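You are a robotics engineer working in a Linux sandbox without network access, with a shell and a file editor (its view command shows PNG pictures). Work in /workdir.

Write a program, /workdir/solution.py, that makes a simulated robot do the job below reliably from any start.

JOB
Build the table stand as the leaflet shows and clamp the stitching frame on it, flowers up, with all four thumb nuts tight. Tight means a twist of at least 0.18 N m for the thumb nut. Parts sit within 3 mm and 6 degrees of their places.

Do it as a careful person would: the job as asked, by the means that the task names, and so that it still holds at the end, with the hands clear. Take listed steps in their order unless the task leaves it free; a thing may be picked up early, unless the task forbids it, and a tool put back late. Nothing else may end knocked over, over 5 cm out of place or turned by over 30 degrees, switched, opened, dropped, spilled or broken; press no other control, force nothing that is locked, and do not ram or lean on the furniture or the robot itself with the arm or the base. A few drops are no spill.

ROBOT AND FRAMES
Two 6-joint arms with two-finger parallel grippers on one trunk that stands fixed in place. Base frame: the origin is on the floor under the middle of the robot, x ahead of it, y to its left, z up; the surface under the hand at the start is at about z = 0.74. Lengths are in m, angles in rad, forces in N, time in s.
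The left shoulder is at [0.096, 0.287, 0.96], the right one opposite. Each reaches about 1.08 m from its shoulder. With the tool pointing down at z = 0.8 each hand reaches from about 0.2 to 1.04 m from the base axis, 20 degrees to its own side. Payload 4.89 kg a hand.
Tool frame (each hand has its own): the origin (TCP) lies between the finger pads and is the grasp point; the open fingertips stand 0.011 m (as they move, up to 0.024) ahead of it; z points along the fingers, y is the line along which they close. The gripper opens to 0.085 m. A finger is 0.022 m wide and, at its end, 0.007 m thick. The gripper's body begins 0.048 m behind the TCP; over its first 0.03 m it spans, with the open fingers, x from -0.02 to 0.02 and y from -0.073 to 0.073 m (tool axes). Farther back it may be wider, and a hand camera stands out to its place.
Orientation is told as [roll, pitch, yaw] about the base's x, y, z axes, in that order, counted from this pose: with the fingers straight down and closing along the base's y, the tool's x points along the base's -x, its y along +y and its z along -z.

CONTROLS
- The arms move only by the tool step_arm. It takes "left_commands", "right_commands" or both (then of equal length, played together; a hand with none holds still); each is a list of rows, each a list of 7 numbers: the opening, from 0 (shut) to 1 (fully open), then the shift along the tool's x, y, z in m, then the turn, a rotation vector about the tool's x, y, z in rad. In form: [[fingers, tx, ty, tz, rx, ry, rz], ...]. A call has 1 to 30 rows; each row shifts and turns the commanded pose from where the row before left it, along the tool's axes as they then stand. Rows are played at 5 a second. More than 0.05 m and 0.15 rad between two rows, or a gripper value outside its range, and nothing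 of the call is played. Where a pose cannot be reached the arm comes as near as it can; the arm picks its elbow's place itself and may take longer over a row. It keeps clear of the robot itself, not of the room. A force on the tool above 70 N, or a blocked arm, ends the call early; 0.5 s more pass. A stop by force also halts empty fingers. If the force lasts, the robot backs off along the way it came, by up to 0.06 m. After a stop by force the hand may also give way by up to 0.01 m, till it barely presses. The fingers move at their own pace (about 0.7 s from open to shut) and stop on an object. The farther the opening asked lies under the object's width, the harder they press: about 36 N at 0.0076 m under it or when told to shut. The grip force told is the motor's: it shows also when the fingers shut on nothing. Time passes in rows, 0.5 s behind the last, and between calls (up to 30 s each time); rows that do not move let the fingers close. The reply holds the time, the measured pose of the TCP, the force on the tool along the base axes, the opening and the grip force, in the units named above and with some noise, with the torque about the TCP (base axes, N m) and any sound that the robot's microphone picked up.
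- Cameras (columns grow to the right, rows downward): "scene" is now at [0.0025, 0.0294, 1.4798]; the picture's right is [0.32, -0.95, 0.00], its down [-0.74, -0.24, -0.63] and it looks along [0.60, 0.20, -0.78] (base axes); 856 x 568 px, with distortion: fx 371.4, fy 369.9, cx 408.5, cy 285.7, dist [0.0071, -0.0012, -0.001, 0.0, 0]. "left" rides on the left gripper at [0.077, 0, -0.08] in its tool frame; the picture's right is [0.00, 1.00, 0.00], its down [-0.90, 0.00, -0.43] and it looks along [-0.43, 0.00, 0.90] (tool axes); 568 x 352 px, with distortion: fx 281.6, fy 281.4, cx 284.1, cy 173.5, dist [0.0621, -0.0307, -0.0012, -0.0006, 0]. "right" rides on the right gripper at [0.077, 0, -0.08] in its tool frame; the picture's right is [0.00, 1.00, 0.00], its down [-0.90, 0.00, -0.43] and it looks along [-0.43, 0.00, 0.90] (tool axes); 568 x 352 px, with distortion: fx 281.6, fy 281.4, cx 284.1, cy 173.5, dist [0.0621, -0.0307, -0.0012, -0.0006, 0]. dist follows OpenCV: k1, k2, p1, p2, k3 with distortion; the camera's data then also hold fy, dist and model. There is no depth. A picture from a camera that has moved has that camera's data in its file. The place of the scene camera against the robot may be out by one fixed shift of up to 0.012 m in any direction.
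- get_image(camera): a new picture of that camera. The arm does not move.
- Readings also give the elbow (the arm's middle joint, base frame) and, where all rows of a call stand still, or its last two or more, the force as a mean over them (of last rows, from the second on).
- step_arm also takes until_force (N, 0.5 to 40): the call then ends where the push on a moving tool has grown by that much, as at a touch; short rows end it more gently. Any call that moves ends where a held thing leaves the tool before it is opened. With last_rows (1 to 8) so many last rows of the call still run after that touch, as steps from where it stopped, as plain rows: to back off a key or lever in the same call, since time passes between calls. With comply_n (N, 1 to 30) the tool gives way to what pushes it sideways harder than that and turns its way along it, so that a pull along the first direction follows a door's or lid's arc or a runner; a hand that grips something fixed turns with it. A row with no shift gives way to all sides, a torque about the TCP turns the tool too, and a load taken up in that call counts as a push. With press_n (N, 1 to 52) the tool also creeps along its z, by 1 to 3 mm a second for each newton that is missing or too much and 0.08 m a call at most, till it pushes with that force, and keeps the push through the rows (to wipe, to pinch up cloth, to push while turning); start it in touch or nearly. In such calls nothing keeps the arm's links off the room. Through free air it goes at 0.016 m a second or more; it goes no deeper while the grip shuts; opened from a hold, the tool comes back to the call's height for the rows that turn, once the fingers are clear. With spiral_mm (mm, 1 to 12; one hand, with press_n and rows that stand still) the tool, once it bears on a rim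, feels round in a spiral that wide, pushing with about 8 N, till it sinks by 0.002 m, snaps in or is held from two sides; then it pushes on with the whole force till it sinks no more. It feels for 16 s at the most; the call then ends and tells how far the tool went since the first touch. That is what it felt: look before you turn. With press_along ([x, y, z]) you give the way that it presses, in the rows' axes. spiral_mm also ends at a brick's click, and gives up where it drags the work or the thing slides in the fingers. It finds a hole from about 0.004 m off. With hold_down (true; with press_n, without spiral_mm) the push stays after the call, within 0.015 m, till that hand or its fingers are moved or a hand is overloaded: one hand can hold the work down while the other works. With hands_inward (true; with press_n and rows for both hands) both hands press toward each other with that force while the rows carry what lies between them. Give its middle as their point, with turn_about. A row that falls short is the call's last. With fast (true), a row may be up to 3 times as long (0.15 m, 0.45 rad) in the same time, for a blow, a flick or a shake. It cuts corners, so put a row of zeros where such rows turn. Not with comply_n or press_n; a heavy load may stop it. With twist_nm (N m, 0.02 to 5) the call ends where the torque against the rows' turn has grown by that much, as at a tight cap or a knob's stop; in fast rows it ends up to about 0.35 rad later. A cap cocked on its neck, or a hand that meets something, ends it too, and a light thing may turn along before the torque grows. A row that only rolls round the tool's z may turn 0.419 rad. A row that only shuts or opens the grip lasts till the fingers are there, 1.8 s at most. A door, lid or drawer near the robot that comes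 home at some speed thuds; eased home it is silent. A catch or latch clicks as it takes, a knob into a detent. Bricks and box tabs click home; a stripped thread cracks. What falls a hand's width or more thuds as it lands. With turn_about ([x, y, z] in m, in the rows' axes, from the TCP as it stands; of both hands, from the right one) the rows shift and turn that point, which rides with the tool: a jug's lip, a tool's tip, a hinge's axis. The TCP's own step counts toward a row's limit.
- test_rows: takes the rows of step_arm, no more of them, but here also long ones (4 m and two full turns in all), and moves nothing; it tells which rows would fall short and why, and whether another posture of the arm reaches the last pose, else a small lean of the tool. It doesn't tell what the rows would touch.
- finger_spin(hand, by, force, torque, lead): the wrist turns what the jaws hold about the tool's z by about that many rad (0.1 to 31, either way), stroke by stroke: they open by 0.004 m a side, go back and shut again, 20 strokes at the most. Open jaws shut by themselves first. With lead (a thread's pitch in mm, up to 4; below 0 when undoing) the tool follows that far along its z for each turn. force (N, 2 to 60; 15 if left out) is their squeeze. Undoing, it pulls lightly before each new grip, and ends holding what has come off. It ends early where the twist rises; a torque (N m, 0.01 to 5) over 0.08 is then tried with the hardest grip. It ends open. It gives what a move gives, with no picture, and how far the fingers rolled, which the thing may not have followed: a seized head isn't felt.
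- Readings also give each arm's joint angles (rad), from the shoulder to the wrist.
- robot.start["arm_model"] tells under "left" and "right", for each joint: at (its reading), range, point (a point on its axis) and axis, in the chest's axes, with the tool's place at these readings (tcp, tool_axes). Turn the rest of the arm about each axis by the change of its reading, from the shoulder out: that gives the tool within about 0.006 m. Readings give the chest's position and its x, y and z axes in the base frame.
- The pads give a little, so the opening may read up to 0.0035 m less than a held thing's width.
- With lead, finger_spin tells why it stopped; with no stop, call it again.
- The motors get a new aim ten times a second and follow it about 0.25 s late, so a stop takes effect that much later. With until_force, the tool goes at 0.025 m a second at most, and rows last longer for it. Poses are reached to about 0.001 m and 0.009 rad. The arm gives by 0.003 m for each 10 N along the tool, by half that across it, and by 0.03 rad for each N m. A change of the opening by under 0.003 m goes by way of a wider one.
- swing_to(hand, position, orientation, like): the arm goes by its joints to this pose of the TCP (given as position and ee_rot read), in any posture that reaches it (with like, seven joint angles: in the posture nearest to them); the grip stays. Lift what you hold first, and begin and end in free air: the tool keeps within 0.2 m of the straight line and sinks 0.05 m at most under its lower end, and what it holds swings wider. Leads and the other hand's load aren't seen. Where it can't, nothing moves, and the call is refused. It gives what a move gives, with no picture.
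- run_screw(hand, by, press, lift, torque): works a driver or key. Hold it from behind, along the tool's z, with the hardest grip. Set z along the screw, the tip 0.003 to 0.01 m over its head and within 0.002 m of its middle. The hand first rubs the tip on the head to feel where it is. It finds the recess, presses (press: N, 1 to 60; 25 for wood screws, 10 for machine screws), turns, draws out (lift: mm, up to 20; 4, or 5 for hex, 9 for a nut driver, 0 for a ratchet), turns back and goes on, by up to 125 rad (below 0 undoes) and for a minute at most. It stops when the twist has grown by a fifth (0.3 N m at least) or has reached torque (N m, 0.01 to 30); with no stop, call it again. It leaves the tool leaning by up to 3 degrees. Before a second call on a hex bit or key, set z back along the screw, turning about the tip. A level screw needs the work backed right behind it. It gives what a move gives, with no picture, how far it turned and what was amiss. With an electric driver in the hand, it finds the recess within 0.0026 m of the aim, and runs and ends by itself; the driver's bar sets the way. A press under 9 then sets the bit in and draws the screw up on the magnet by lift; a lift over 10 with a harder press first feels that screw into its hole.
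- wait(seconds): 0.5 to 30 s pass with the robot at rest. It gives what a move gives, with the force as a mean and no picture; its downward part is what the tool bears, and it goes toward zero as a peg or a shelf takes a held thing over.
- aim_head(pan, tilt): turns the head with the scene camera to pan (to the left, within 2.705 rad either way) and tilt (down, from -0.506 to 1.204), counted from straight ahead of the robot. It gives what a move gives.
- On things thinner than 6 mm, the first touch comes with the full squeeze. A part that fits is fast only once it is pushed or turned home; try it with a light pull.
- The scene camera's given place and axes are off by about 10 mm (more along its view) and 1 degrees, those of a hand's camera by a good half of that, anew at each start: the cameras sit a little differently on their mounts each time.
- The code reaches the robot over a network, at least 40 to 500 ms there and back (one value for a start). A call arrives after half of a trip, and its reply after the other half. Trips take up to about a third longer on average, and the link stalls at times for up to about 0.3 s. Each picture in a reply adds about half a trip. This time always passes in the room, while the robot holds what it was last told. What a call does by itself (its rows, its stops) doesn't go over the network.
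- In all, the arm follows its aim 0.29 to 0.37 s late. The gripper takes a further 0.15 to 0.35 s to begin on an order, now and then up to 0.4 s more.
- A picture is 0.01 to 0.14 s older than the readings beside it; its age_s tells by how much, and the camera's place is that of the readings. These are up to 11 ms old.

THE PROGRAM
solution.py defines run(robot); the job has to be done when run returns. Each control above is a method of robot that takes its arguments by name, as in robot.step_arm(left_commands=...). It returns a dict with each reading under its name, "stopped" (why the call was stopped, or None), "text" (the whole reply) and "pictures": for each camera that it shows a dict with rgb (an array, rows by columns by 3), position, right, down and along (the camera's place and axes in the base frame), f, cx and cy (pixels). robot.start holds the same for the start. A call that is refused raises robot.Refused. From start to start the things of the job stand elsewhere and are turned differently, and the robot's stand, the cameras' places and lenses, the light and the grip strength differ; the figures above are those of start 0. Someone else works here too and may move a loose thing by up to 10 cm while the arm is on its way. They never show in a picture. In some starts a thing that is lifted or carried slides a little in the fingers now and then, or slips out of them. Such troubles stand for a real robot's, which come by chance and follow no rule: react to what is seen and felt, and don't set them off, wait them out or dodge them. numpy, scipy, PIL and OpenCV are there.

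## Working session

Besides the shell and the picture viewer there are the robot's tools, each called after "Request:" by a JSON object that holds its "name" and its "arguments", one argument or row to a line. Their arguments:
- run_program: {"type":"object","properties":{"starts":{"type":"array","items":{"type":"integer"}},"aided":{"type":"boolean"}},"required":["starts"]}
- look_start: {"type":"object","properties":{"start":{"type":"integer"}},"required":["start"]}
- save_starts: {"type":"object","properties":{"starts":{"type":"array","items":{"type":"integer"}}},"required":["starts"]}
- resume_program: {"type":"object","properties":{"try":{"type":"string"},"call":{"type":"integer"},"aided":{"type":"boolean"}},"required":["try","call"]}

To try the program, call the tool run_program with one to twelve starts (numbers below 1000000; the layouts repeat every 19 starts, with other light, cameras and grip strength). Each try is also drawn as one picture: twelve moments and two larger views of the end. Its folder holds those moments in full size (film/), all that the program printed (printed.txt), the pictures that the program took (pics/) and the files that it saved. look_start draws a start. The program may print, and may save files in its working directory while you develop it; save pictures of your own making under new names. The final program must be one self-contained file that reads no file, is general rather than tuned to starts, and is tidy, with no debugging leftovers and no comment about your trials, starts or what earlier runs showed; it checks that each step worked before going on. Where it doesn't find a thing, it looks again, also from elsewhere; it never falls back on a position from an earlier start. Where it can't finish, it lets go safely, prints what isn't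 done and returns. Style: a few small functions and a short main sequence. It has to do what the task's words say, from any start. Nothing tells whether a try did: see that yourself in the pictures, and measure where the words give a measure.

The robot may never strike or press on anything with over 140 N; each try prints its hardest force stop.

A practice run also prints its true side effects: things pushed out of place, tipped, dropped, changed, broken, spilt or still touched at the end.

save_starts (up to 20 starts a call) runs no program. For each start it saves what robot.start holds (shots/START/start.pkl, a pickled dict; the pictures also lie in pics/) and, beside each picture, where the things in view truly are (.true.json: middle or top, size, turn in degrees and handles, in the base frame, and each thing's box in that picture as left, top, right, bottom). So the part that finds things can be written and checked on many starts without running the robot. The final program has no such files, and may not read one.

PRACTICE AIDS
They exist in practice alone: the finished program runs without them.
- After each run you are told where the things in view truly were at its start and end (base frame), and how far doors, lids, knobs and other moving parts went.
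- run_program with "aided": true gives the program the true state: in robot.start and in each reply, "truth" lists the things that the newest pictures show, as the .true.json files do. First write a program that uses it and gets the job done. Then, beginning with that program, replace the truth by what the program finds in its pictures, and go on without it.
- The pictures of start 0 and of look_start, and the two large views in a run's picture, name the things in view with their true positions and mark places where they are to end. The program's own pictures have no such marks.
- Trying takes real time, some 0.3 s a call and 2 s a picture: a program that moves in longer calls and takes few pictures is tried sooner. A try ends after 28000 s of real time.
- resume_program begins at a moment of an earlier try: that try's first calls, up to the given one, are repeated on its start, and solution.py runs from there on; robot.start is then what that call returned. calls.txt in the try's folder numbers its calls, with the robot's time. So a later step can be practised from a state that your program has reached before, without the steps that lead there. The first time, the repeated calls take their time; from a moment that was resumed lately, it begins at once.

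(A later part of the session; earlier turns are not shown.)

View /workdir/v/m0.png

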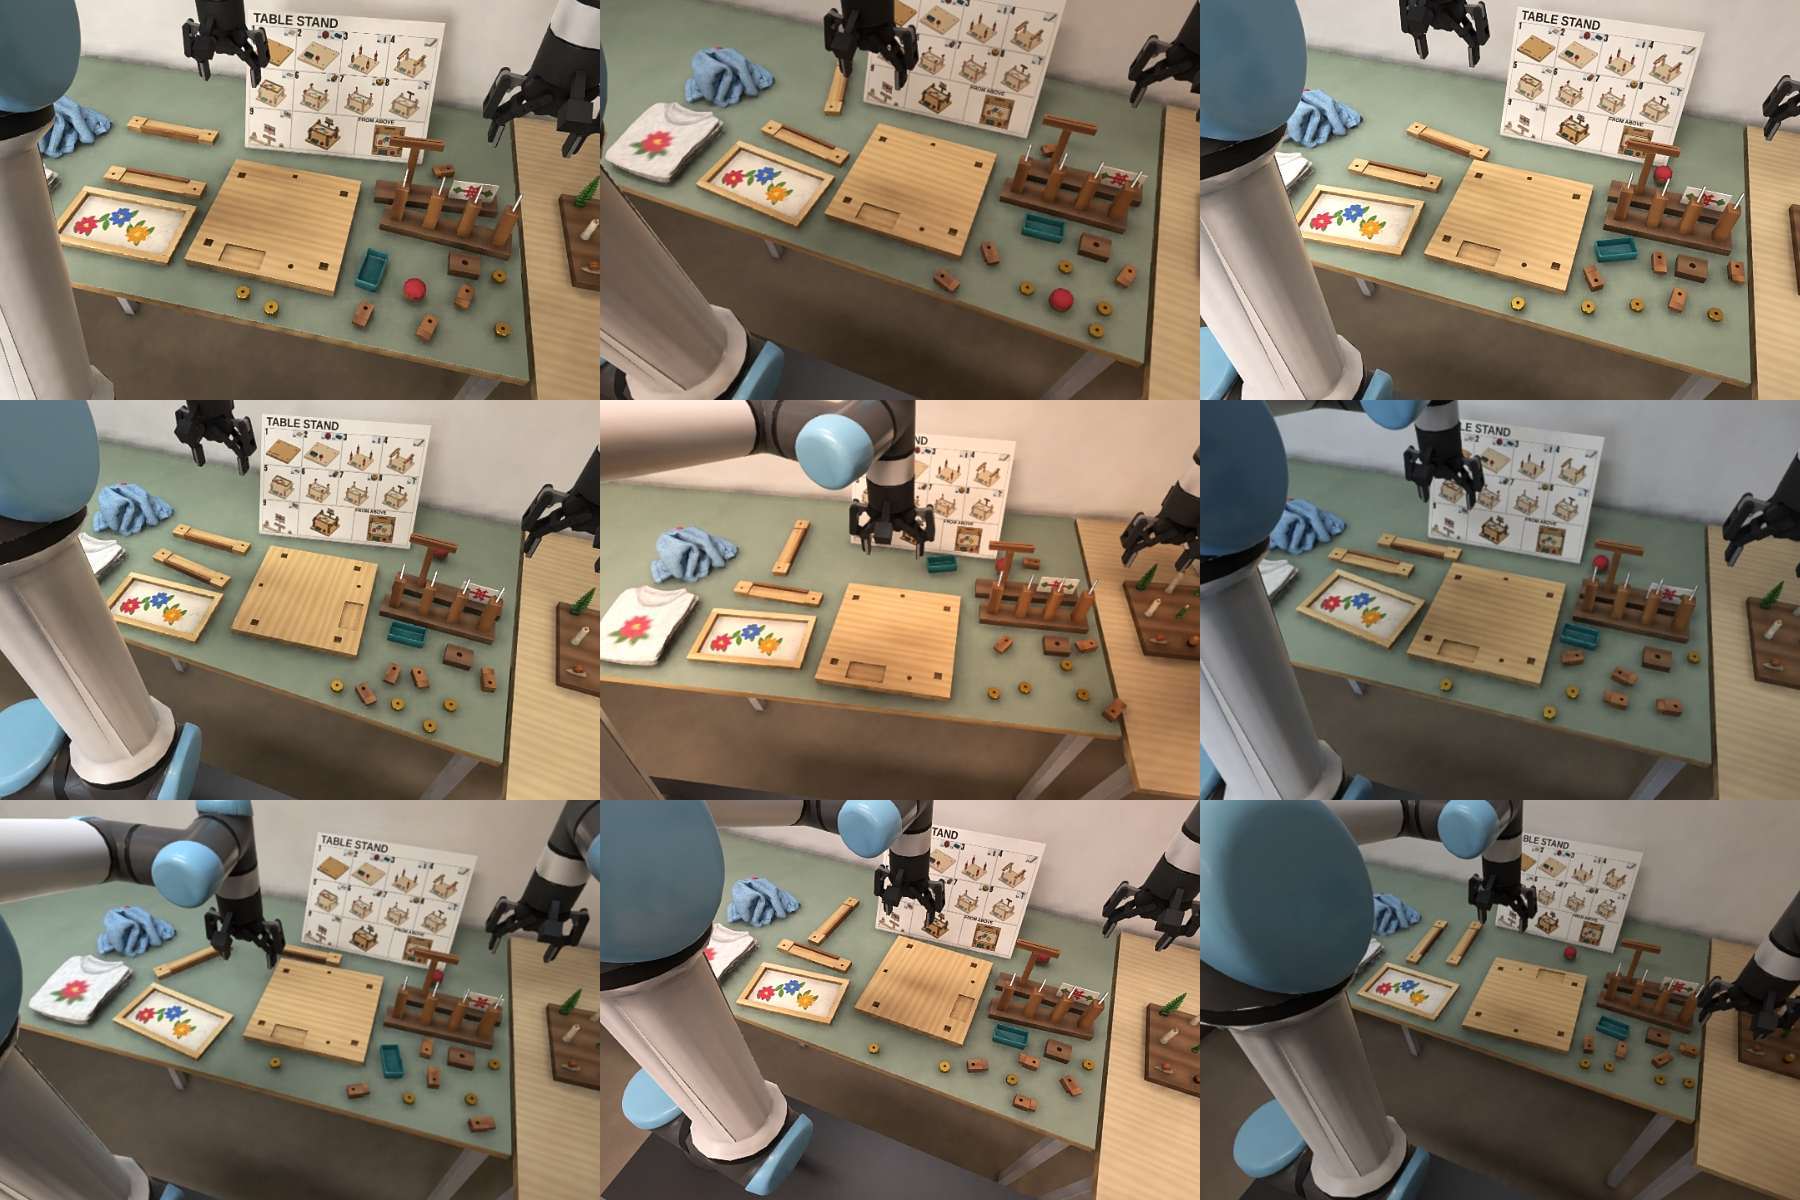

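View /workdir/v/m1.png

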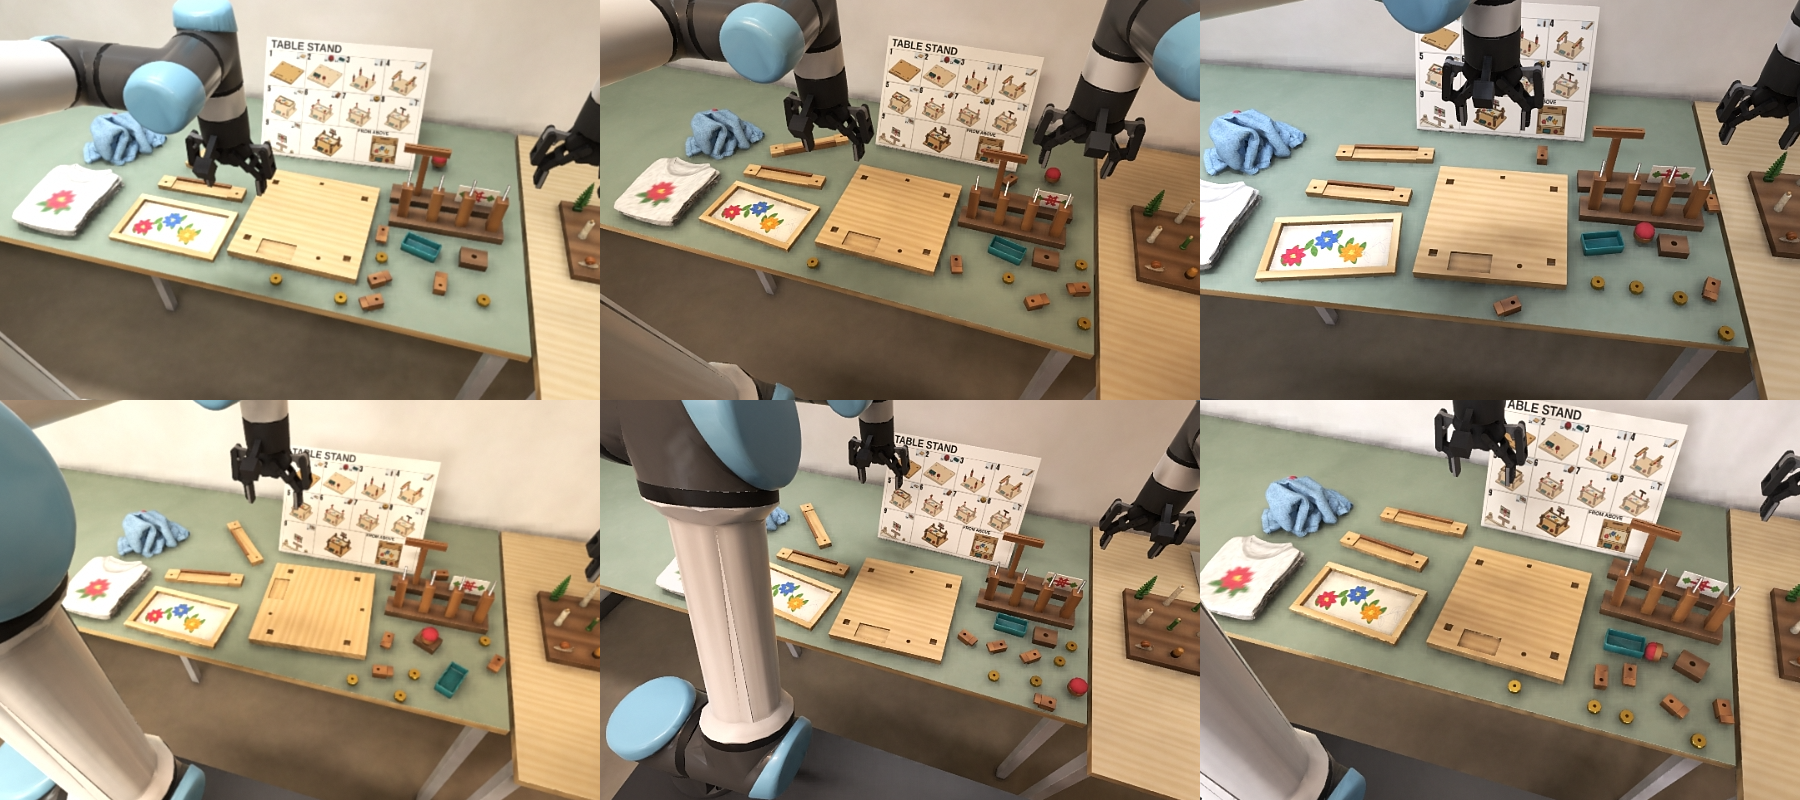

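```bash
cd /workdir; cat > base.py <<'EOF'
import time, pickle, os
import numpy as np, cv2
from scipy.spatial.transform import Rotation as Rot
R0=np.diag([-1.,1.,-1.])
def rot(r=0,p=0,y=0): return Rot.from_euler('xyz',[r,p,y]).as_matrix()@R0
class Arm:
    def __init__(s,robot,side):
        s.robot=robot; s.side=side; s.g=1.0; s.read(robot.start); s.sync()
    def read(s,r):
        s.r=r; s.mp=np.array(r[s.side+'_position']); s.mR=rot(*r[s.side+'_ee_rot'])
        s.F=np.array(r[s.side+'_force']); s.w=r[s.side+'_gripper_width']
    def sync(s): s.p=s.mp.copy(); s.R=s.mR.copy()
    def go(s,p=None,R=None,g=None,step=0.045,extra=0,**kw):
        p=s.p if p is None else np.array(p,float); R=s.R if R is None else R
        if g is not None: s.g=g
        rv=Rot.from_matrix(s.R.T@R).as_rotvec()
        n=int(max(1,np.ceil(np.linalg.norm(p-s.p)/step),np.ceil(np.linalg.norm(rv)/0.14)))
        rows=[];Rc=s.R.copy()
        for i in range(n):
            rows.append([s.g,*(Rc.T@(p-s.p)/n),*(rv/n)]); Rc=Rc@Rot.from_rotvec(rv/n).as_matrix()
        rows+=[[s.g,0,0,0,0,0,0]]*extra
        for k in range(0,len(rows),30):
            r=s.robot.step_arm(**{s.side+'_commands':[[float(x) for x in q] for q in rows[k:k+30]]},**kw)
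            s.read(r)
            if r['stopped']: break
        s.p=p.copy(); s.R=R.copy()
        print(s.side,'t',r['time_s'],'err mm',np.round((s.mp-p)*1e3,1),'ang',np.round(Rot.from_matrix(s.mR@R.T).as_rotvec(),4),'F',s.F,'w',s.w,'stop',r['stopped'],list(r.get('pictures',{})))
        if r['stopped']: s.sync()
        return r
    def pic(s,name):
        r=s.robot.get_image(camera=s.side)
        pickle.dump(r,open(name+'.pkl','wb'))
        return r
EOF
cat base.py > solution.py; cat >> solution.py <<'EOF'
def run(robot):
    print(os.getcwd(), os.listdir('.'), os.path.exists('/workdir/base.py'))
    L=Arm(robot,'left'); Rr=Arm(robot,'right')
    r=L.go([0.70,0.26,1.0],rot(0,-0.7,0)); print(r['text']); r=L.pic('leaf0'); print(r['text']); print(r.keys())
    for i,(y,z) in enumerate([(0.35,0.93),(0.17,0.93),(0.35,0.85),(0.17,0.85),(0.26,0.85)]):
        L.go([0.85,y,z],rot(0,-0.9,0)); L.pic('leaf%d'%(i+1))
    L.go([0.65,0.26,1.0],rot())
    L.go([0.65,0.26,1.0],rot(0,0.3,0)); L.pic('board')
    L.go([0.68,0.62,0.86],rot(0,0,0)); L.pic('bar')
    L.go([0.50,0.57,0.90],rot(0,0,0)); L.pic('frame')
    Rr.go([0.58,-0.05,1.0]);Rr.pic('rack')
    Rr.go([0.45,-0.02,0.82]);Rr.pic('clamp')
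EOF
```

```text
(no output)
```

Request:
{"name": "run_program", "arguments": {
  "starts": [0],
  "aided": true
}}

```text
start 0: the program ran to its end; ended at 23 s after 23 calls; force stops 0; side effects: none; picture: runs/002_start0/film.png
truly, at the start (base frame, m): stand board middle [0.631, 0.26, 0.751], turned -90.0 degrees; stand leg middle [0.7, 0.043, 0.819], turned -93.0 degrees; toe clamp middle [0.435, 0.227, 0.75], turned 1.0 degrees; stand leg middle [0.696, -0.024, 0.819], turned -93.0 degrees; toe clamp middle [0.457, 0.011, 0.75], turned 134.0 degrees; stand leg middle [0.692, -0.09, 0.819], turned -93.0 degrees; toe clamp middle [0.611, 0.064, 0.75], turned 176.0 degrees; stand leg middle [0.689, -0.157, 0.819], turned -93.0 degrees; toe clamp middle [0.443, -0.068, 0.75], turned -149.0 degrees; side bar middle [0.717, 0.621, 0.75], turned 44.0 degrees; side bar middle [0.839, 0.361, 0.75], turned 7.0 degrees; stitching frame middle [0.518, 0.57, 0.747], turned -87.0 degrees; needle dish middle [0.53, -0.08, 0.752], turned 158.0 degrees; pincushion middle [0.834, 0.148, 0.762], turned 87.0 degrees; chart post middle [0.781, 0.015, 0.823], turned -90.0 degrees; stitch chart card middle [0.779, -0.12, 0.78], turned -90.0 degrees
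truly, at the end (base frame, m): stand board middle [0.631, 0.26, 0.751], turned -90.0 degrees; stand leg middle [0.7, 0.043, 0.819], turned -93.0 degrees; toe clamp middle [0.435, 0.227, 0.75], turned 1.0 degrees; toe clamp middle [0.457, 0.011, 0.75], turned 134.0 degrees; toe clamp middle [0.611, 0.064, 0.75], turned 176.0 degrees; stand leg middle [0.689, -0.157, 0.819], turned -93.0 degrees; toe clamp middle [0.443, -0.068, 0.75], turned -149.0 degrees; side bar middle [0.717, 0.621, 0.75], turned 44.0 degrees; side bar middle [0.839, 0.361, 0.75], turned 7.0 degrees; stitching frame middle [0.518, 0.57, 0.747], turned -87.0 degrees; needle dish middle [0.53, -0.08, 0.752], turned 158.0 degrees; pincushion middle [0.834, 0.148, 0.762], turned 87.0 degrees; chart post middle [0.781, 0.015, 0.823], turned -90.0 degrees; stitch chart card middle [0.779, -0.12, 0.78], turned -90.0 degrees; thumb nut middle [0.451, 0.069, 0.748], turned -7.0 degrees; thumb nut middle [0.505, -0.158, 0.748], turned -178.0 degrees
/workdir/runs/002_start0 ['.link', 'solution.py', 'printed.txt', 'pics'] True
left t 1.7 err mm [ 0.6 -1.3 -1.1] ang [ 0.0031 -0.      0.0006] F [-0.4 -1.3  0. ] w 0.0851 stop None []
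time_s: 1.7
left_position: [0.7006, 0.2587, 0.9989]
left_ee_rot: [0.004, -0.7, -0.002]
left_force: [-0.4, -1.3, 0.0]
left_ft_torque: [-0.04, 0.06, 0.01]
left_gripper_width: 0.0851
left_finger_force: 0.0
left_joint angles: [0.058, 0.272, 0.0, 1.988, 2.958, 1.611, 0.044]
left_elbow: [0.1745, 0.4082, 1.3688]
right_position: [0.5994, -0.2037, 1.0619]
right_ee_rot: [0.0, 0.0, 0.0]
right_force: [0.2, -0.1, 0.2]
right_ft_torque: [0.0, -0.02, 0.01]
right_gripper_width: 0.0853
right_finger_force: 0.2
right_joint angles: [0.15, 0.19, 0.0, 1.567, 1.759, 1.571, 0.15]
right_elbow: [0.1409, -0.4031, 1.3786]
left joints allow a turn about the tool's z of: [2.967, -2.967]
chest position: [-0.0001, -0.0001, 0.9601]
chest axes: [[1.0, 0.0, 0.0], [0.0, 1.0, 0.0], [0.0, 0.0, 1.0]]
head pan, tilt: [0.321, 0.888]
taken
dict_keys(['stopped', 'text', 'taken', 'truth', 'pictures'])
left t 3.5 err mm [ 0.6 -0.7  0.3] ang [-0.0019  0.006  -0.0023] F [-0.3  0.5 -0.5] w 0.0851 stop None []
left t 5.0 err mm [-1.   0.4 -2.8] ang [ 0.0025 -0.001   0.0031] F [ 0.7  0.4 -0.7] w 0.0851 stop None []
left t 6.8 err mm [-1.3  1.1 -1.6] ang [-0.    -0.001 -0.002] F [-0.1  0.3 -0.4] w 0.0851 stop None []
left t 9.2 err mm [ 0.2  0.2 -2.6] ang [ 0.0012 -0.001   0.0016] F [ 0.   0.2 -0.6] w 0.0851 stop None []
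left t 11.2 err mm [ 1.4  0.7 -2.5] ang [ 0.0012 -0.001  -0.0004] F [-0.4 -1.   0.4] w 0.0851 stop None []
left t 13.4 err mm [-0.4 -0.7 -0.8] ang [ 0.    -0.004  0.003] F [-0.6  1.  -0.2] w 0.0851 stop None []
left t 15.5 err mm [ 0.2 -0.3  0.3] ang [-0.0029 -0.002   0.0049] F [0.2 0.2 0.6] w 0.0851 stop None []
left t 18.1 err mm [-0.9  0.4 -0.1] ang [0.    0.    0.002] F [ 0.7 -0.6 -0.1] w 0.0851 stop None []
left t 20.0 err mm [ 0.  -0.4  0.2] ang [ 0.004 -0.004  0.004] F [ 0.8 -0.1  0.4] w 0.0851 stop None []
right t 21.6 err mm [-1.1  0.1 -0.4] ang [-0.003  0.     0.   ] F [ 0.5 -0.6 -0.2] w 0.0853 stop None []
right t 23.3 err mm [-0.7 -1.2  0.3] ang [-0.002 -0.002 -0.   ] F [-0.1  0.1 -0.3] w 0.0853 stop None []
```

```bash
cd /workdir; ls runs/002_start0 runs/002_start0/pics; cat runs/002_start0/calls.txt | head; python3 -c "
import cv2, numpy as np, pickle
d='runs/002_start0/'
def L(n): return pickle.load(open(d+n+'.pkl','rb'))['pictures'].popitem()[1]['rgb'][::-1,::-1,::-1]
a=[cv2.resize(L('leaf%d'%i),None,fx=1.6,fy=1.6,interpolation=cv2.INTER_CUBIC) for i in range(6)]
cv2.imwrite('v/a.png',np.vstack([np.hstack(a[1:3]),np.hstack(a[3:5]),np.hstack([a[0],a[5]])]))
a=[cv2.resize(L(n),None,fx=1.6,fy=1.6,interpolation=cv2.INTER_CUBIC) for n in ['board','bar','rack','clamp']]
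cv2.imwrite('v/b.png',np.vstack([np.hstack(a[0:2]),np.hstack(a[2:4])]))
print(pickle.load(open(d+'clamp.pkl','rb'))['truth'])
"
```

```text
runs/002_start0:
bar.pkl
board.pkl
calls.txt
clamp.pkl
film
film.png
frame.pkl
leaf0.pkl
leaf1.pkl
leaf2.pkl
leaf3.pkl
leaf4.pkl
leaf5.pkl
pics
printed.txt
rack.pkl
solution.py

runs/002_start0/pics:
000_left.json
000_left.png
000_right.json
000_right.png
000_scene.json
000_scene.png
002_left.json
002_left.png
004_left.json
004_left.png
007_left.json
007_left.png
009_left.json
009_left.png
011_left.json
011_left.png
014_left.json
014_left.png
017_left.json
017_left.png
020_left.json
020_left.png
022_left.json
022_left.png
024_right.json
024_right.png
027_right.json
027_right.png
1 1.7 s step_arm
2 1.8 s get_image
3 3.5 s step_arm
4 3.5 s get_image
5 5.0 s step_arm
6 5.1 s get_image
7 6.8 s step_arm
8 6.9 s get_image
9 9.2 s step_arm
10 9.3 s get_image
[{'name': 'stand board', 'centre': [0.631, 0.26, 0.751], 'size': [0.29, 0.29, 0.022], 'yaw': -90.0, 'tilt': 0, 'foot_top_z': [0.74, 0.762]}, {'name': 'stand leg', 'centre': [0.7, 0.043, 0.819], 'size': [0.024, 0.024, 0.148], 'yaw': -93.0, 'tilt': 0, 'foot_top_z': [0.745, 0.893]}, {'name': 'toe clamp', 'centre': [0.435, 0.227, 0.75], 'size': [0.024, 0.046, 0.02], 'yaw': 1.0, 'tilt': 0, 'foot_top_z': [0.74, 0.76]}, {'name': 'stand leg', 'centre': [0.696, -0.024, 0.819], 'size': [0.024, 0.024, 0.148], 'yaw': -93.0, 'tilt': 0, 'foot_top_z': [0.745, 0.893]}, {'name': 'toe clamp', 'centre': [0.457, 0.011, 0.75], 'size': [0.024, 0.046, 0.02], 'yaw': 134.0, 'tilt': 0, 'foot_top_z': [0.74, 0.76]}, {'name': 'stand leg', 'centre': [0.692, -0.09, 0.819], 'size': [0.024, 0.024, 0.148], 'yaw': -93.0, 'tilt': 0, 'foot_top_z': [0.745, 0.893]}, {'name': 'toe clamp', 'centre': [0.611, 0.064, 0.75], 'size':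 [0.024, 0.046, 0.02], 'yaw': 176.0, 'tilt': 0, 'foot_top_z': [0.74, 0.76]}, {'name': 'stand leg', 'centre': [0.689, -0.157, 0.819], 'size': [0.024, 0.024, 0.148], 'yaw': -93.0, 'tilt': 0, 'foot_top_z': [0.745, 0.893]}, {'name': 'toe clamp', 'centre': [0.443, -0.068, 0.75], 'size': [0.024, 0.046, 0.02], 'yaw': -149.0, 'tilt': 0, 'foot_top_z': [0.74, 0.76]}, {'name': 'side bar', 'centre': [0.717, 0.621, 0.75], 'size': [0.039, 0.228, 0.02], 'yaw': 44.0, 'tilt': 0, 'foot_top_z': [0.74, 0.76]}, {'name': 'side bar', 'centre': [0.839, 0.361, 0.75], 'size': [0.039, 0.228, 0.02], 'yaw': 7.0, 'tilt': 0, 'foot_top_z': [0.74, 0.76]}, {'name': 'stitching frame', 'centre': [0.518, 0.57, 0.747], 'size': [0.26, 0.15, 0.014], 'yaw': -87.0, 'tilt': 0, 'foot_top_z': [0.74, 0.754]}, {'name': 'needle dish', 'centre': [0.53, -0.08, 0.752], 'size': [0.08, 0.042, 0.024], 'yaw': 158.0, 'tilt': 0, 'foot_top_z': [0.74, 0.764]}, {'name': 'pincushion', 'centre': [0.834, 0.148, 0.762], 'size': [0.04, 0.04, 0.044], 'yaw': 87.0, 'tilt': 0, 'foot_top_z': [0.74, 0.784]}, {'name': 'chart post', 'centre': [0.781, 0.015, 0.823], 'size': [0.102, 0.016, 0.157], 'yaw': -90.0, 'tilt': 0, 'foot_top_z': [0.745, 0.902]}, {'name': 'stitch chart card', 'centre': [0.779, -0.12, 0.78], 'size': [0.09, 0.002, 0.065], 'yaw': -90.0, 'tilt': 4, 'foot_top_z': [0.748, 0.813]}]
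```

View /workdir/v/a.png

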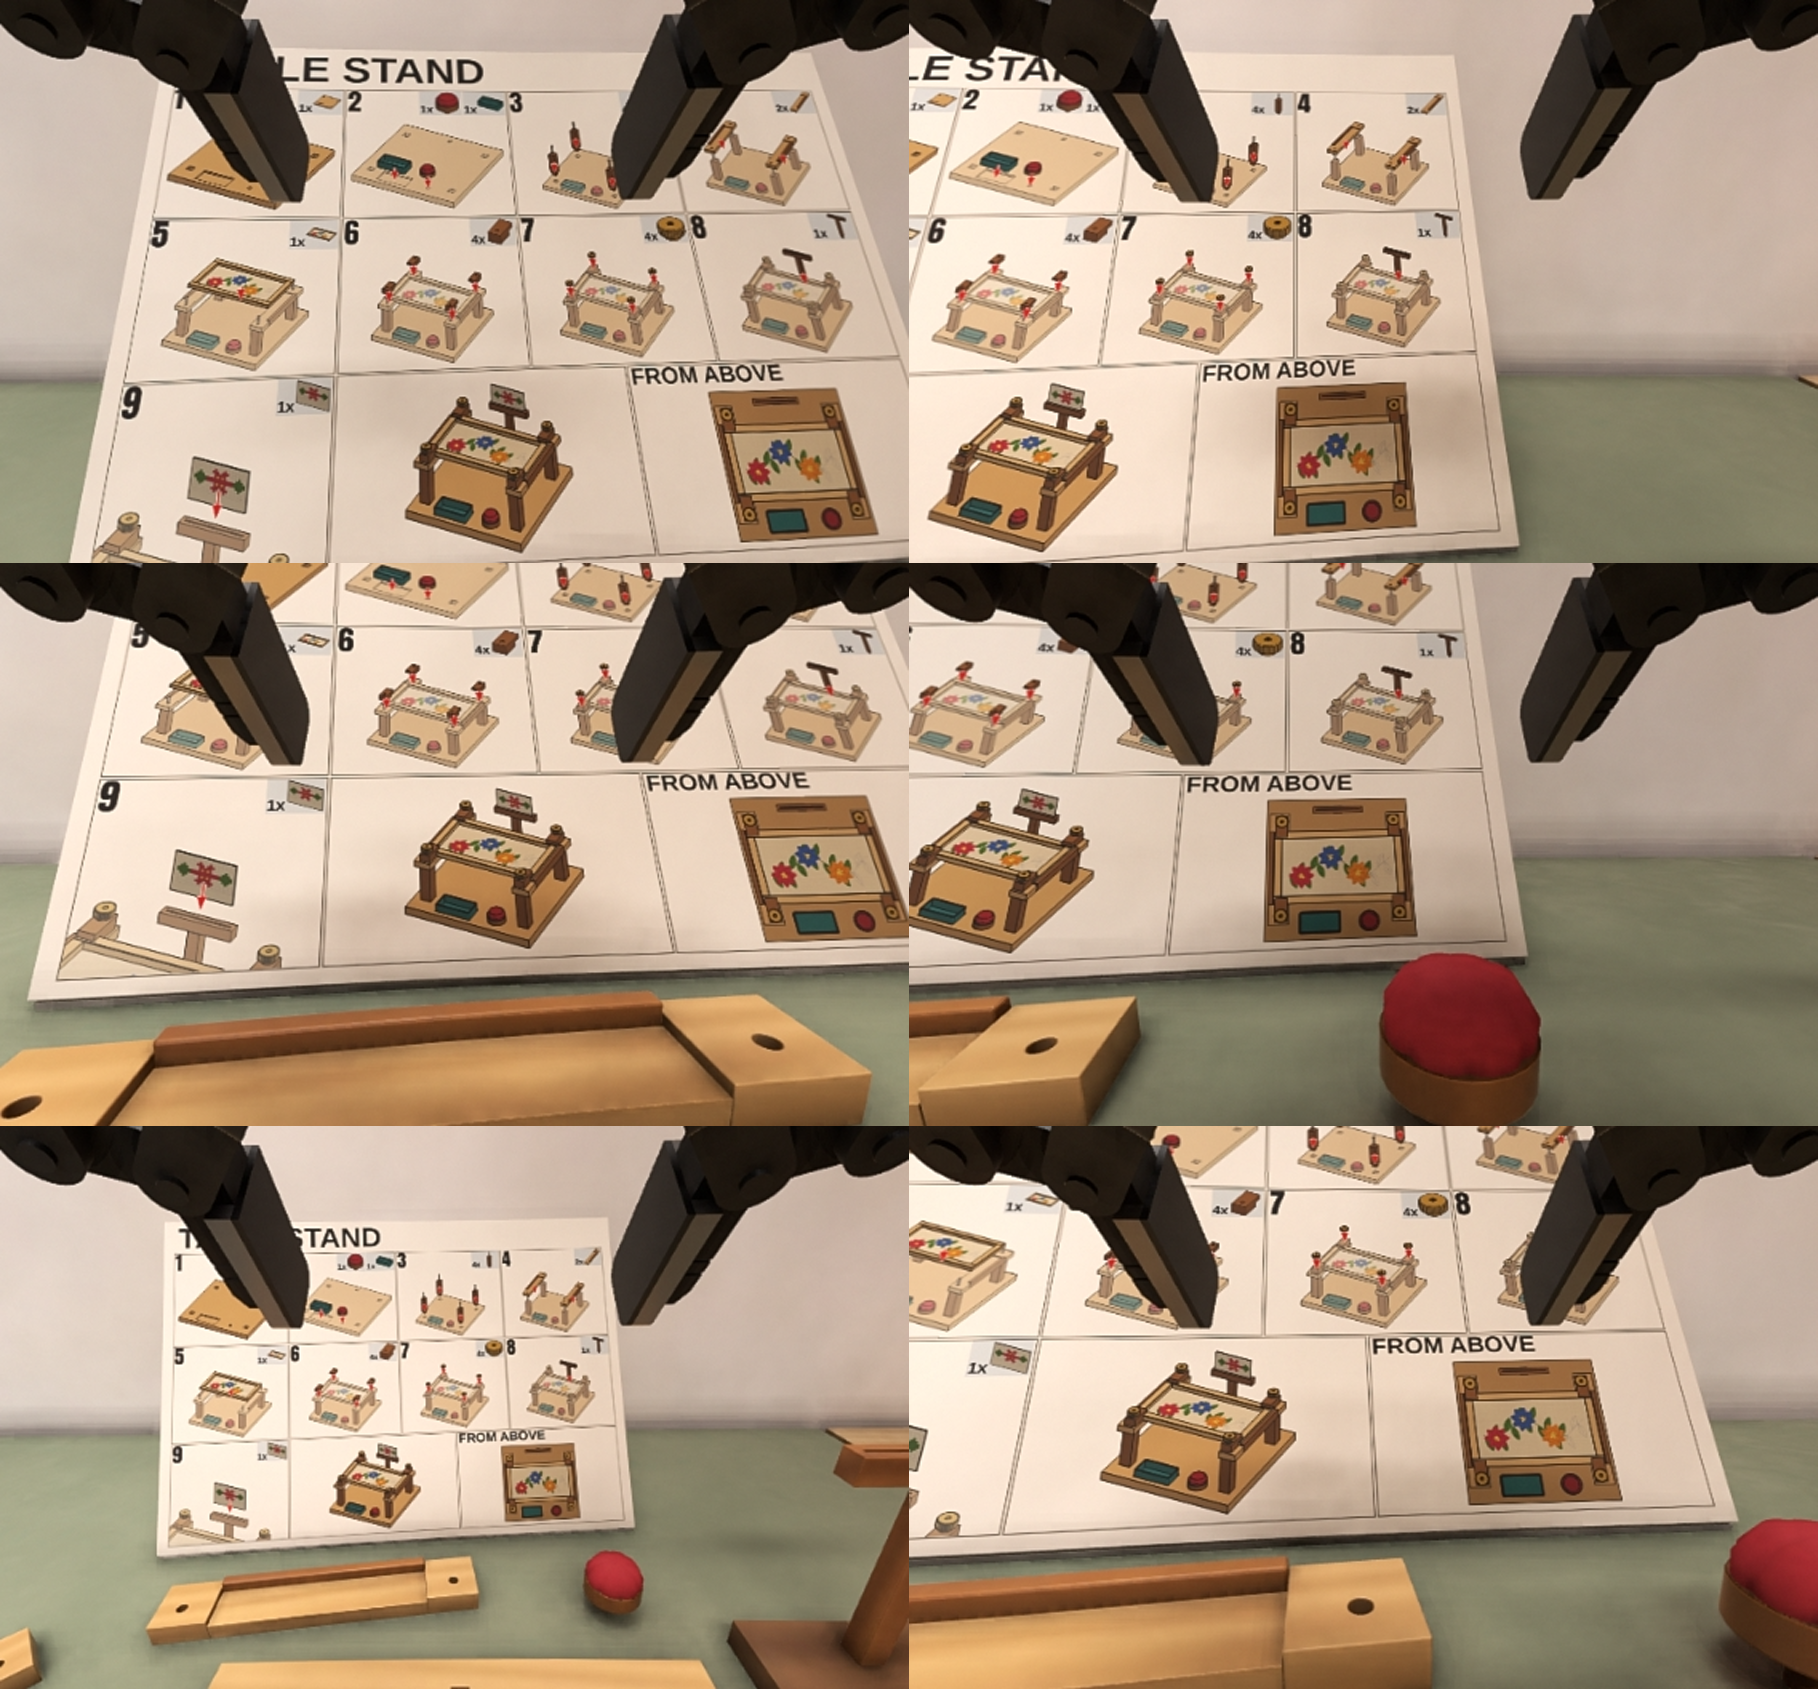

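View /workdir/v/b.png

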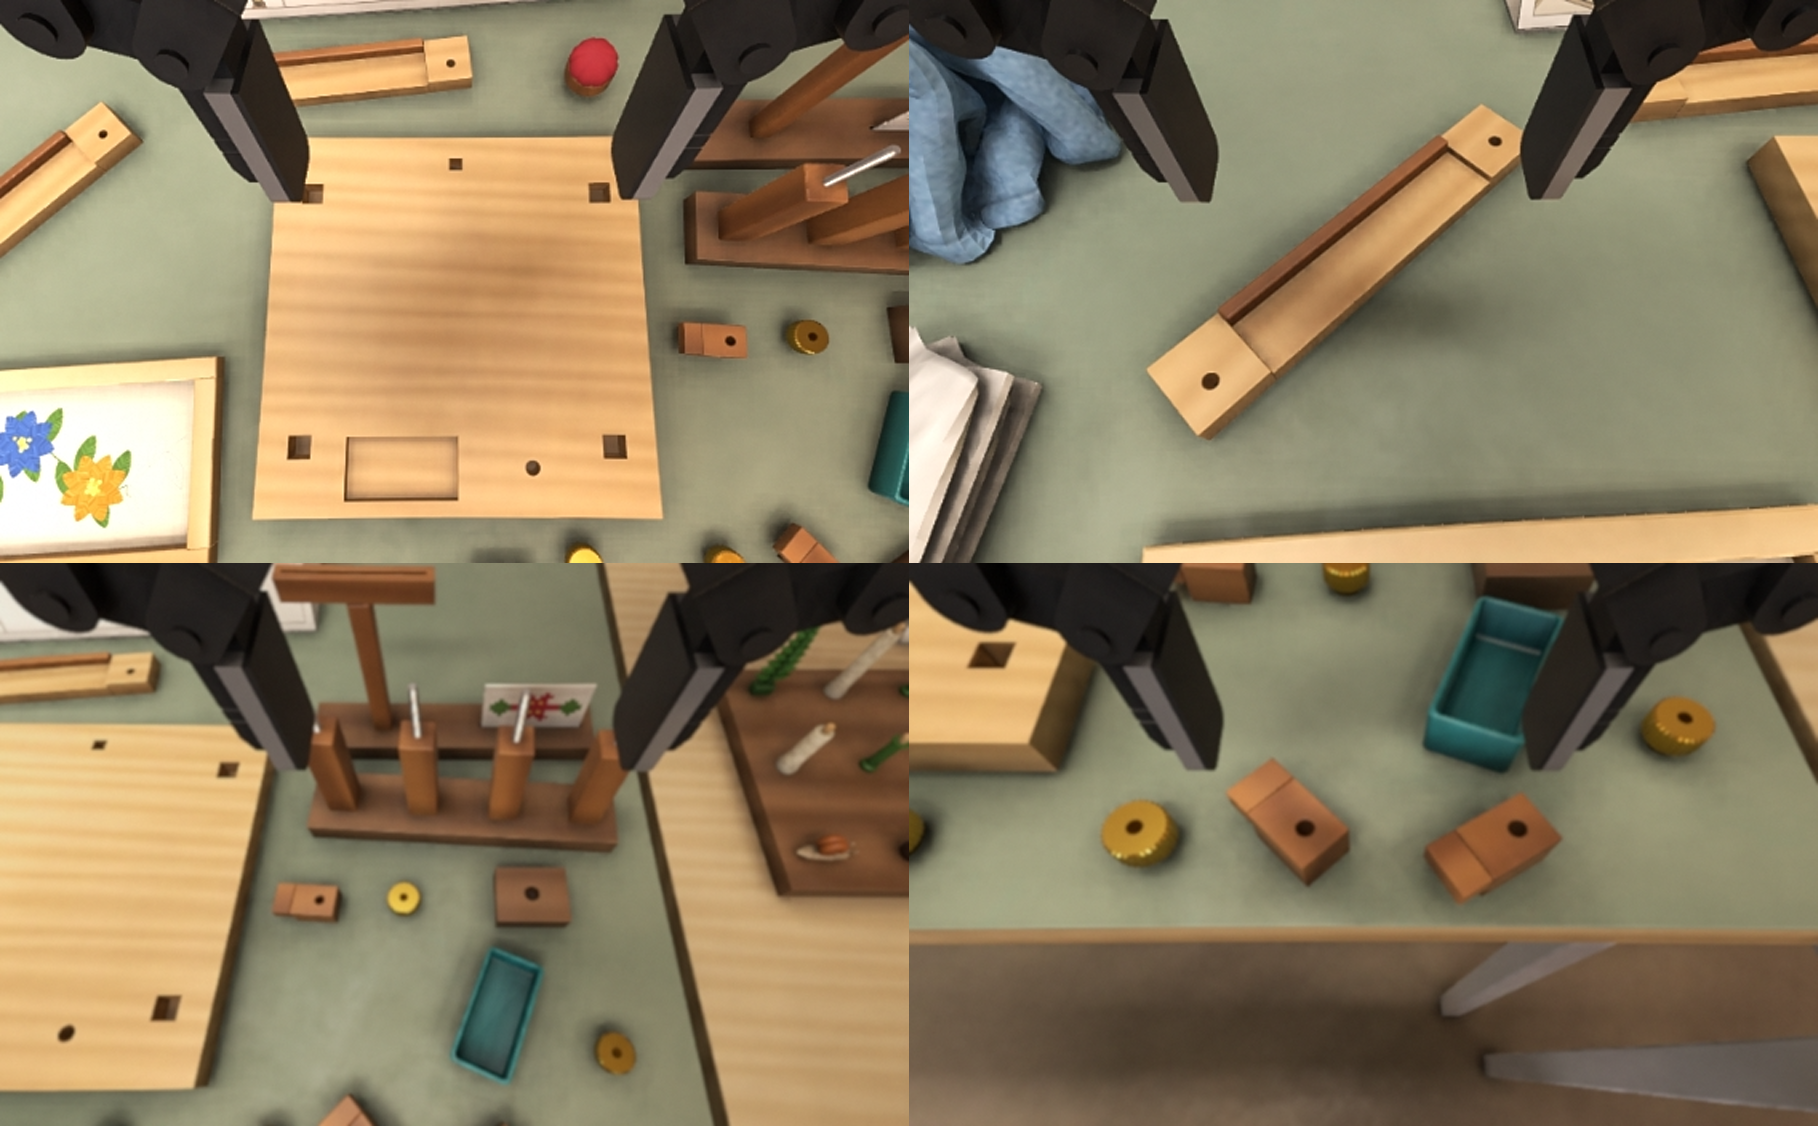

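```bash
cd /workdir
cat base.py > solution.py; cat >> solution.py <<'EOF'
def look(A,name,target,dist,yaw,tilt):
    # camera axis tilted by `tilt` from vertical, heading `yaw`
    R=rot(0,0.445-tilt,yaw)
    along=R@np.array([-0.43,0,0.903]); 
    aim=R@np.array([-0.52,0,0.854])
    c=np.array(target)-dist*aim
    p=c-R@np.array([0.077,0,-0.08])
    A.go(p,R); A.pic(name)
def run(robot):
    L=Arm(robot,'left'); Rr=Arm(robot,'right')
    Rr.go([0.45,-0.5,1.06])
    B=[0.631,0.26,0.762]
    for i,(d,y,t) in enumerate([(0.33,0,0.1),(0.3,0,0.5),(0.3,-1.2,0.45),(0.3,-2.4,0.15),(0.3,-1.2,0.1),(0.3,1.2,0.45),(0.3,2.4,0.15)]):
        look(L,'board%d'%i,B,d,y,t)
    for i,(d,y,t) in enumerate([(0.15,1.5,0.4),(0.15,0,0.4),(0.15,-1.5,0.4)]):
        look(L,'recess%d'%i,[0.53,0.30,0.762],d,y,t)
    look(L,'sock',[0.53,0.17,0.762],0.13,0,0.3)
    look(L,'sock2',[0.74,0.2,0.762],0.14,0,0.3)
    L.go(L.p+[0,0,0.1])
    for i,(y,z) in enumerate([(0.26,0.80),(0.15,0.83)]):
        L.go([0.85,y,0.86],rot(0,-0.5,0));L.go([0.93,y,z+0.01],rot(0,-0.6,0)); L.pic('leaf%d'%(i+1))
    L.go([0.85,0.3,0.9])
    for i,(d,y,t) in enumerate([(0.2,0.77,0.1),(0.18,0.77,0.8),(0.18,-0.8,0.7),(0.18,-2.3,0.7)]):
        look(L,'bar%d'%i,[0.717,0.621,0.75],d,y,t)
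    for i,(d,y,t) in enumerate([(0.2,-1.5,0.6),(0.22,0,0.1),(0.2,0,0.8)]):
        look(L,'frame%d'%i,[0.518,0.57,0.75],d,y,t)
    for i,(d,y,t) in enumerate([(0.13,0,0.2),(0.13,0,0.9),(0.13,1.3,0.8),(0.13,-1.3,0.8)]):
        look(L,'clamp%d'%i,[0.435,0.21,0.75],d,y,t)
    L.go([0.45,0.1,0.9])
    for i,(d,y,t) in enumerate([(0.14,-1.2,0.6),(0.14,0,0.2),(0.14,0,0.8)]):
        look(L,'dish%d'%i,[0.53,-0.08,0.75],d,y,t)
    L.go([0.5,0.0,1.0])
    for i,(d,y,t) in enumerate([(0.2,0,1.0),(0.22,-0.8,0.8),(0.22,-1.5,0.7),(0.2,0,0.3)]):
        look(L,'legs%d'%i,[0.70,0.01,0.85],d,y,t)
    for i,(d,y,t) in enumerate([(0.14,0,0.2),(0.14,-1.4,0.7)]):
        look(L,'post%d'%i,[0.781,0.015,0.9],d,y,t)
    look(L,'card',[0.779,-0.1,0.8],0.24,-0.3,0.6)
    L.go([0.7,0.15,1.0])
    for i,(d,y,t) in enumerate([(0.15,0,0.4),(0.14,0,1.0)]):
        look(L,'pin%d'%i,[0.834,0.148,0.76],d,y,t)
EOF
```

```text
(no output)
```

Request:
{"name": "run_program", "arguments": {
  "starts": [0]
}}

```text
start 0: the program ran to its end; ended at 104 s after 82 calls; force stops 0; side effects: none; picture: runs/003_start0/film.png
truly, at the start (base frame, m): stand board middle [0.631, 0.26, 0.751], turned -90.0 degrees; stand leg middle [0.7, 0.043, 0.819], turned -93.0 degrees; toe clamp middle [0.435, 0.227, 0.75], turned 1.0 degrees; stand leg middle [0.696, -0.024, 0.819], turned -93.0 degrees; toe clamp middle [0.457, 0.011, 0.75], turned 134.0 degrees; stand leg middle [0.692, -0.09, 0.819], turned -93.0 degrees; toe clamp middle [0.611, 0.064, 0.75], turned 176.0 degrees; stand leg middle [0.689, -0.157, 0.819], turned -93.0 degrees; toe clamp middle [0.443, -0.068, 0.75], turned -149.0 degrees; side bar middle [0.717, 0.621, 0.75], turned 44.0 degrees; side bar middle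 [0.839, 0.361, 0.75], turned 7.0 degrees; stitching frame middle [0.518, 0.57, 0.747], turned -87.0 degrees; needle dish middle [0.53, -0.08, 0.752], turned 158.0 degrees; pincushion middle [0.834, 0.148, 0.762], turned 87.0 degrees; chart post middle [0.781, 0.015, 0.823], turned -90.0 degrees; stitch chart card middle [0.779, -0.12, 0.78], turned -90.0 degrees
truly, at the end (base frame, m): stand board middle [0.631, 0.26, 0.751], turned -90.0 degrees; stand leg middle [0.7, 0.043, 0.819], turned -93.0 degrees; toe clamp middle [0.435, 0.227, 0.75], turned 1.0 degrees; stand leg middle [0.696, -0.024, 0.819], turned -93.0 degrees; toe clamp middle [0.457, 0.011, 0.75], turned 134.0 degrees; stand leg middle [0.692, -0.09, 0.819], turned -93.0 degrees; toe clamp middle [0.611, 0.064, 0.75], turned 176.0 degrees; stand leg middle [0.689, -0.157, 0.819], turned -93.0 degrees; toe clamp middle [0.443, -0.068, 0.75], turned -149.0 degrees; side bar middle [0.717, 0.621, 0.75], turned 44.0 degrees; side bar middle [0.839, 0.361, 0.75], turned 7.0 degrees; stitching frame middle [0.518, 0.57, 0.747], turned -87.0 degrees; needle dish middle [0.53, -0.08, 0.752], turned 158.0 degrees; pincushion middle [0.834, 0.148, 0.762], turned 87.0 degrees; chart post middle [0.781, 0.015, 0.823], turned -90.0 degrees; stitch chart card middle [0.779, -0.12, 0.78], turned -90.0 degrees
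m [ 1.  -0.6  0.3] ang [ 0.0028 -0.     -0.0045] F [ 0.1 -0.1  0.6] w 0.0851 stop None []
left t 53.2 err mm [2.2 0.4 0.2] ang [-0.0013 -0.0014 -0.0065] F [-0.4 -0.6  0.1] w 0.0851 stop None []
left t 55.2 err mm [ 0.4  0.2 -1. ] ang [ 0.0013 -0.0049 -0.0002] F [-0.6  0.3  0.5] w 0.0851 stop None []
left t 58.4 err mm [ 1.2  1.  -0.6] ang [ 0.    -0.001  0.   ] F [ 1.  -0.7  0.5] w 0.0851 stop None []
left t 60.1 err mm [1.7 0.7 1.5] ang [-0.0019  0.003  -0.0027] F [ 0.2 -0.3  0. ] w 0.0851 stop None []
left t 63.5 err mm [ 1.3 -0.1 -0.2] ang [-0.0019 -0.004  -0.0025] F [-0.1  0.  -0.2] w 0.0851 stop None []
left t 65.3 err mm [0.2 2.2 1.6] ang [-0.0045  0.001  -0.0002] F [-0.4  0.7  0.2] w 0.0851 stop None []
left t 68.9 err mm [0.7 1.2 1. ] ang [ 0.0034  0.001  -0.0043] F [0.2 0.3 0.4] w 0.0851 stop None []
left t 73.5 err mm [0.6 0.2 1.1] ang [-0.0021 -0.0035  0.001 ] F [ 0.  -0.1  0.5] w 0.0851 stop None []
left t 75.0 err mm [ 1.9  1.2 -0.6] ang [ 0.0019  0.0005 -0.004 ] F [-0.1  0.1  1.3] w 0.0851 stop None []
left t 76.7 err mm [-0.4  0.4  0.1] ang [-0.0005  0.004  -0.0046] F [ 0.2 -0.2  0.9] w 0.0851 stop None []
left t 79.2 err mm [-0.5  0.2  1.2] ang [ 0.0019  0.001  -0.0005] F [-0.6  0.9  0.7] w 0.0851 stop None []
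left t 81.0 err mm [0.  0.7 0.8] ang [-0.0037  0.004  -0.0044] F [-0.5  0.   0.2] w 0.0851 stop None []
left t 82.9 err mm [-1.3  1.6  2.8] ang [-0.0047  0.002   0.0013] F [ 0.1  0.1 -0.7] w 0.0851 stop None []
left t 84.4 err mm [1.3 0.3 0.1] ang [-0.0026  0.005   0.0014] F [ 0.3 -0.4  0. ] w 0.0851 stop None []
left t 86.3 err mm [-0.1  1.8  0.9] ang [-0.0046  0.0047 -0.0074] F [0.2 0.3 0.9] w 0.0851 stop None []
left t 88.3 err mm [0.6 0.6 0.4] ang [-0.0072  0.0024 -0.0058] F [0.6 0.4 0.4] w 0.0851 stop None []
left t 91.5 err mm [0.3 1.1 0.9] ang [ 0.001  -0.     -0.0001] F [ 0.  -0.2  0.2] w 0.0851 stop None []
left t 93.1 err mm [-0.2 -0.5  0.1] ang [-0.0029 -0.006   0.0007] F [-0.5  0.3  0.1] w 0.0851 stop None []
left t 96.1 err mm [0.1 0.4 0.9] ang [-0.002  -0.0003 -0.001 ] F [1.  0.5 0.5] w 0.0851 stop None []
left t 98.4 err mm [0.7 1.6 2. ] ang [-0.0034 -0.001   0.0025] F [ 0.4 -0.6 -0.6] w 0.0851 stop None []
left t 100.4 err mm [-0.5  2.5  0.9] ang [-0.0075 -0.0008 -0.0021] F [-0.3  0.8 -0.6] w 0.0851 stop None []
left t 102.2 err mm [-2.7  0.   0.7] ang [-0.004   0.004  -0.0048] F [0.2 0.3 0.7] w 0.0851 stop None []
left t 104.0 err mm [-0.4  0.7  0.6] ang [ 0.     0.002 -0.005] F [-0.1  0.4  0.4] w 0.0851 stop None []
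```

```bash
cd /workdir; cat > u.py <<'EOF'
import cv2, numpy as np, pickle, glob, os
def P(n,d='runs/003_start0/'): return pickle.load(open(d+n+'.pkl','rb'))['pictures'].popitem()[1]
def mont(ims,cols,out,s=1.0):
    ims=[cv2.resize(np.ascontiguousarray(i),None,fx=s,fy=s,interpolation=cv2.INTER_CUBIC if s>=1 else cv2.INTER_AREA) for i in ims]
    h=max(i.shape[0] for i in ims); w=max(i.shape[1] for i in ims)
    ims=[cv2.copyMakeBorder(i,0,h-i.shape[0],0,w-i.shape[1],cv2.BORDER_CONSTANT) for i in ims]
    while len(ims)%cols: ims.append(ims[0]*0)
    cv2.imwrite(out,np.vstack([np.hstack(ims[k:k+cols]) for k in range(0,len(ims),cols)])[:,:,::-1])
EOF
python3 -c "
from u import *
mont([P(n)['rgb'][::-1,::-1] for n in 'bar0 bar1 bar2 bar3 frame0 frame1 frame2 clamp0 clamp1 clamp2 clamp3 dish0'.split()],3,'v/a.png')
mont([P(n)['rgb'][::-1,::-1] for n in 'dish1 legs0 legs1 legs2 post0 post1 card pin0 pin1 recess1 sock sock2'.split()],3,'v/b.png')
mont([P('leaf1')['rgb'][::-1,::-1][120:330,140:420],P('leaf2')['rgb'][::-1,::-1][120:330,140:420]],2,'v/c.png',3)
"
```

```text
(no output)
```

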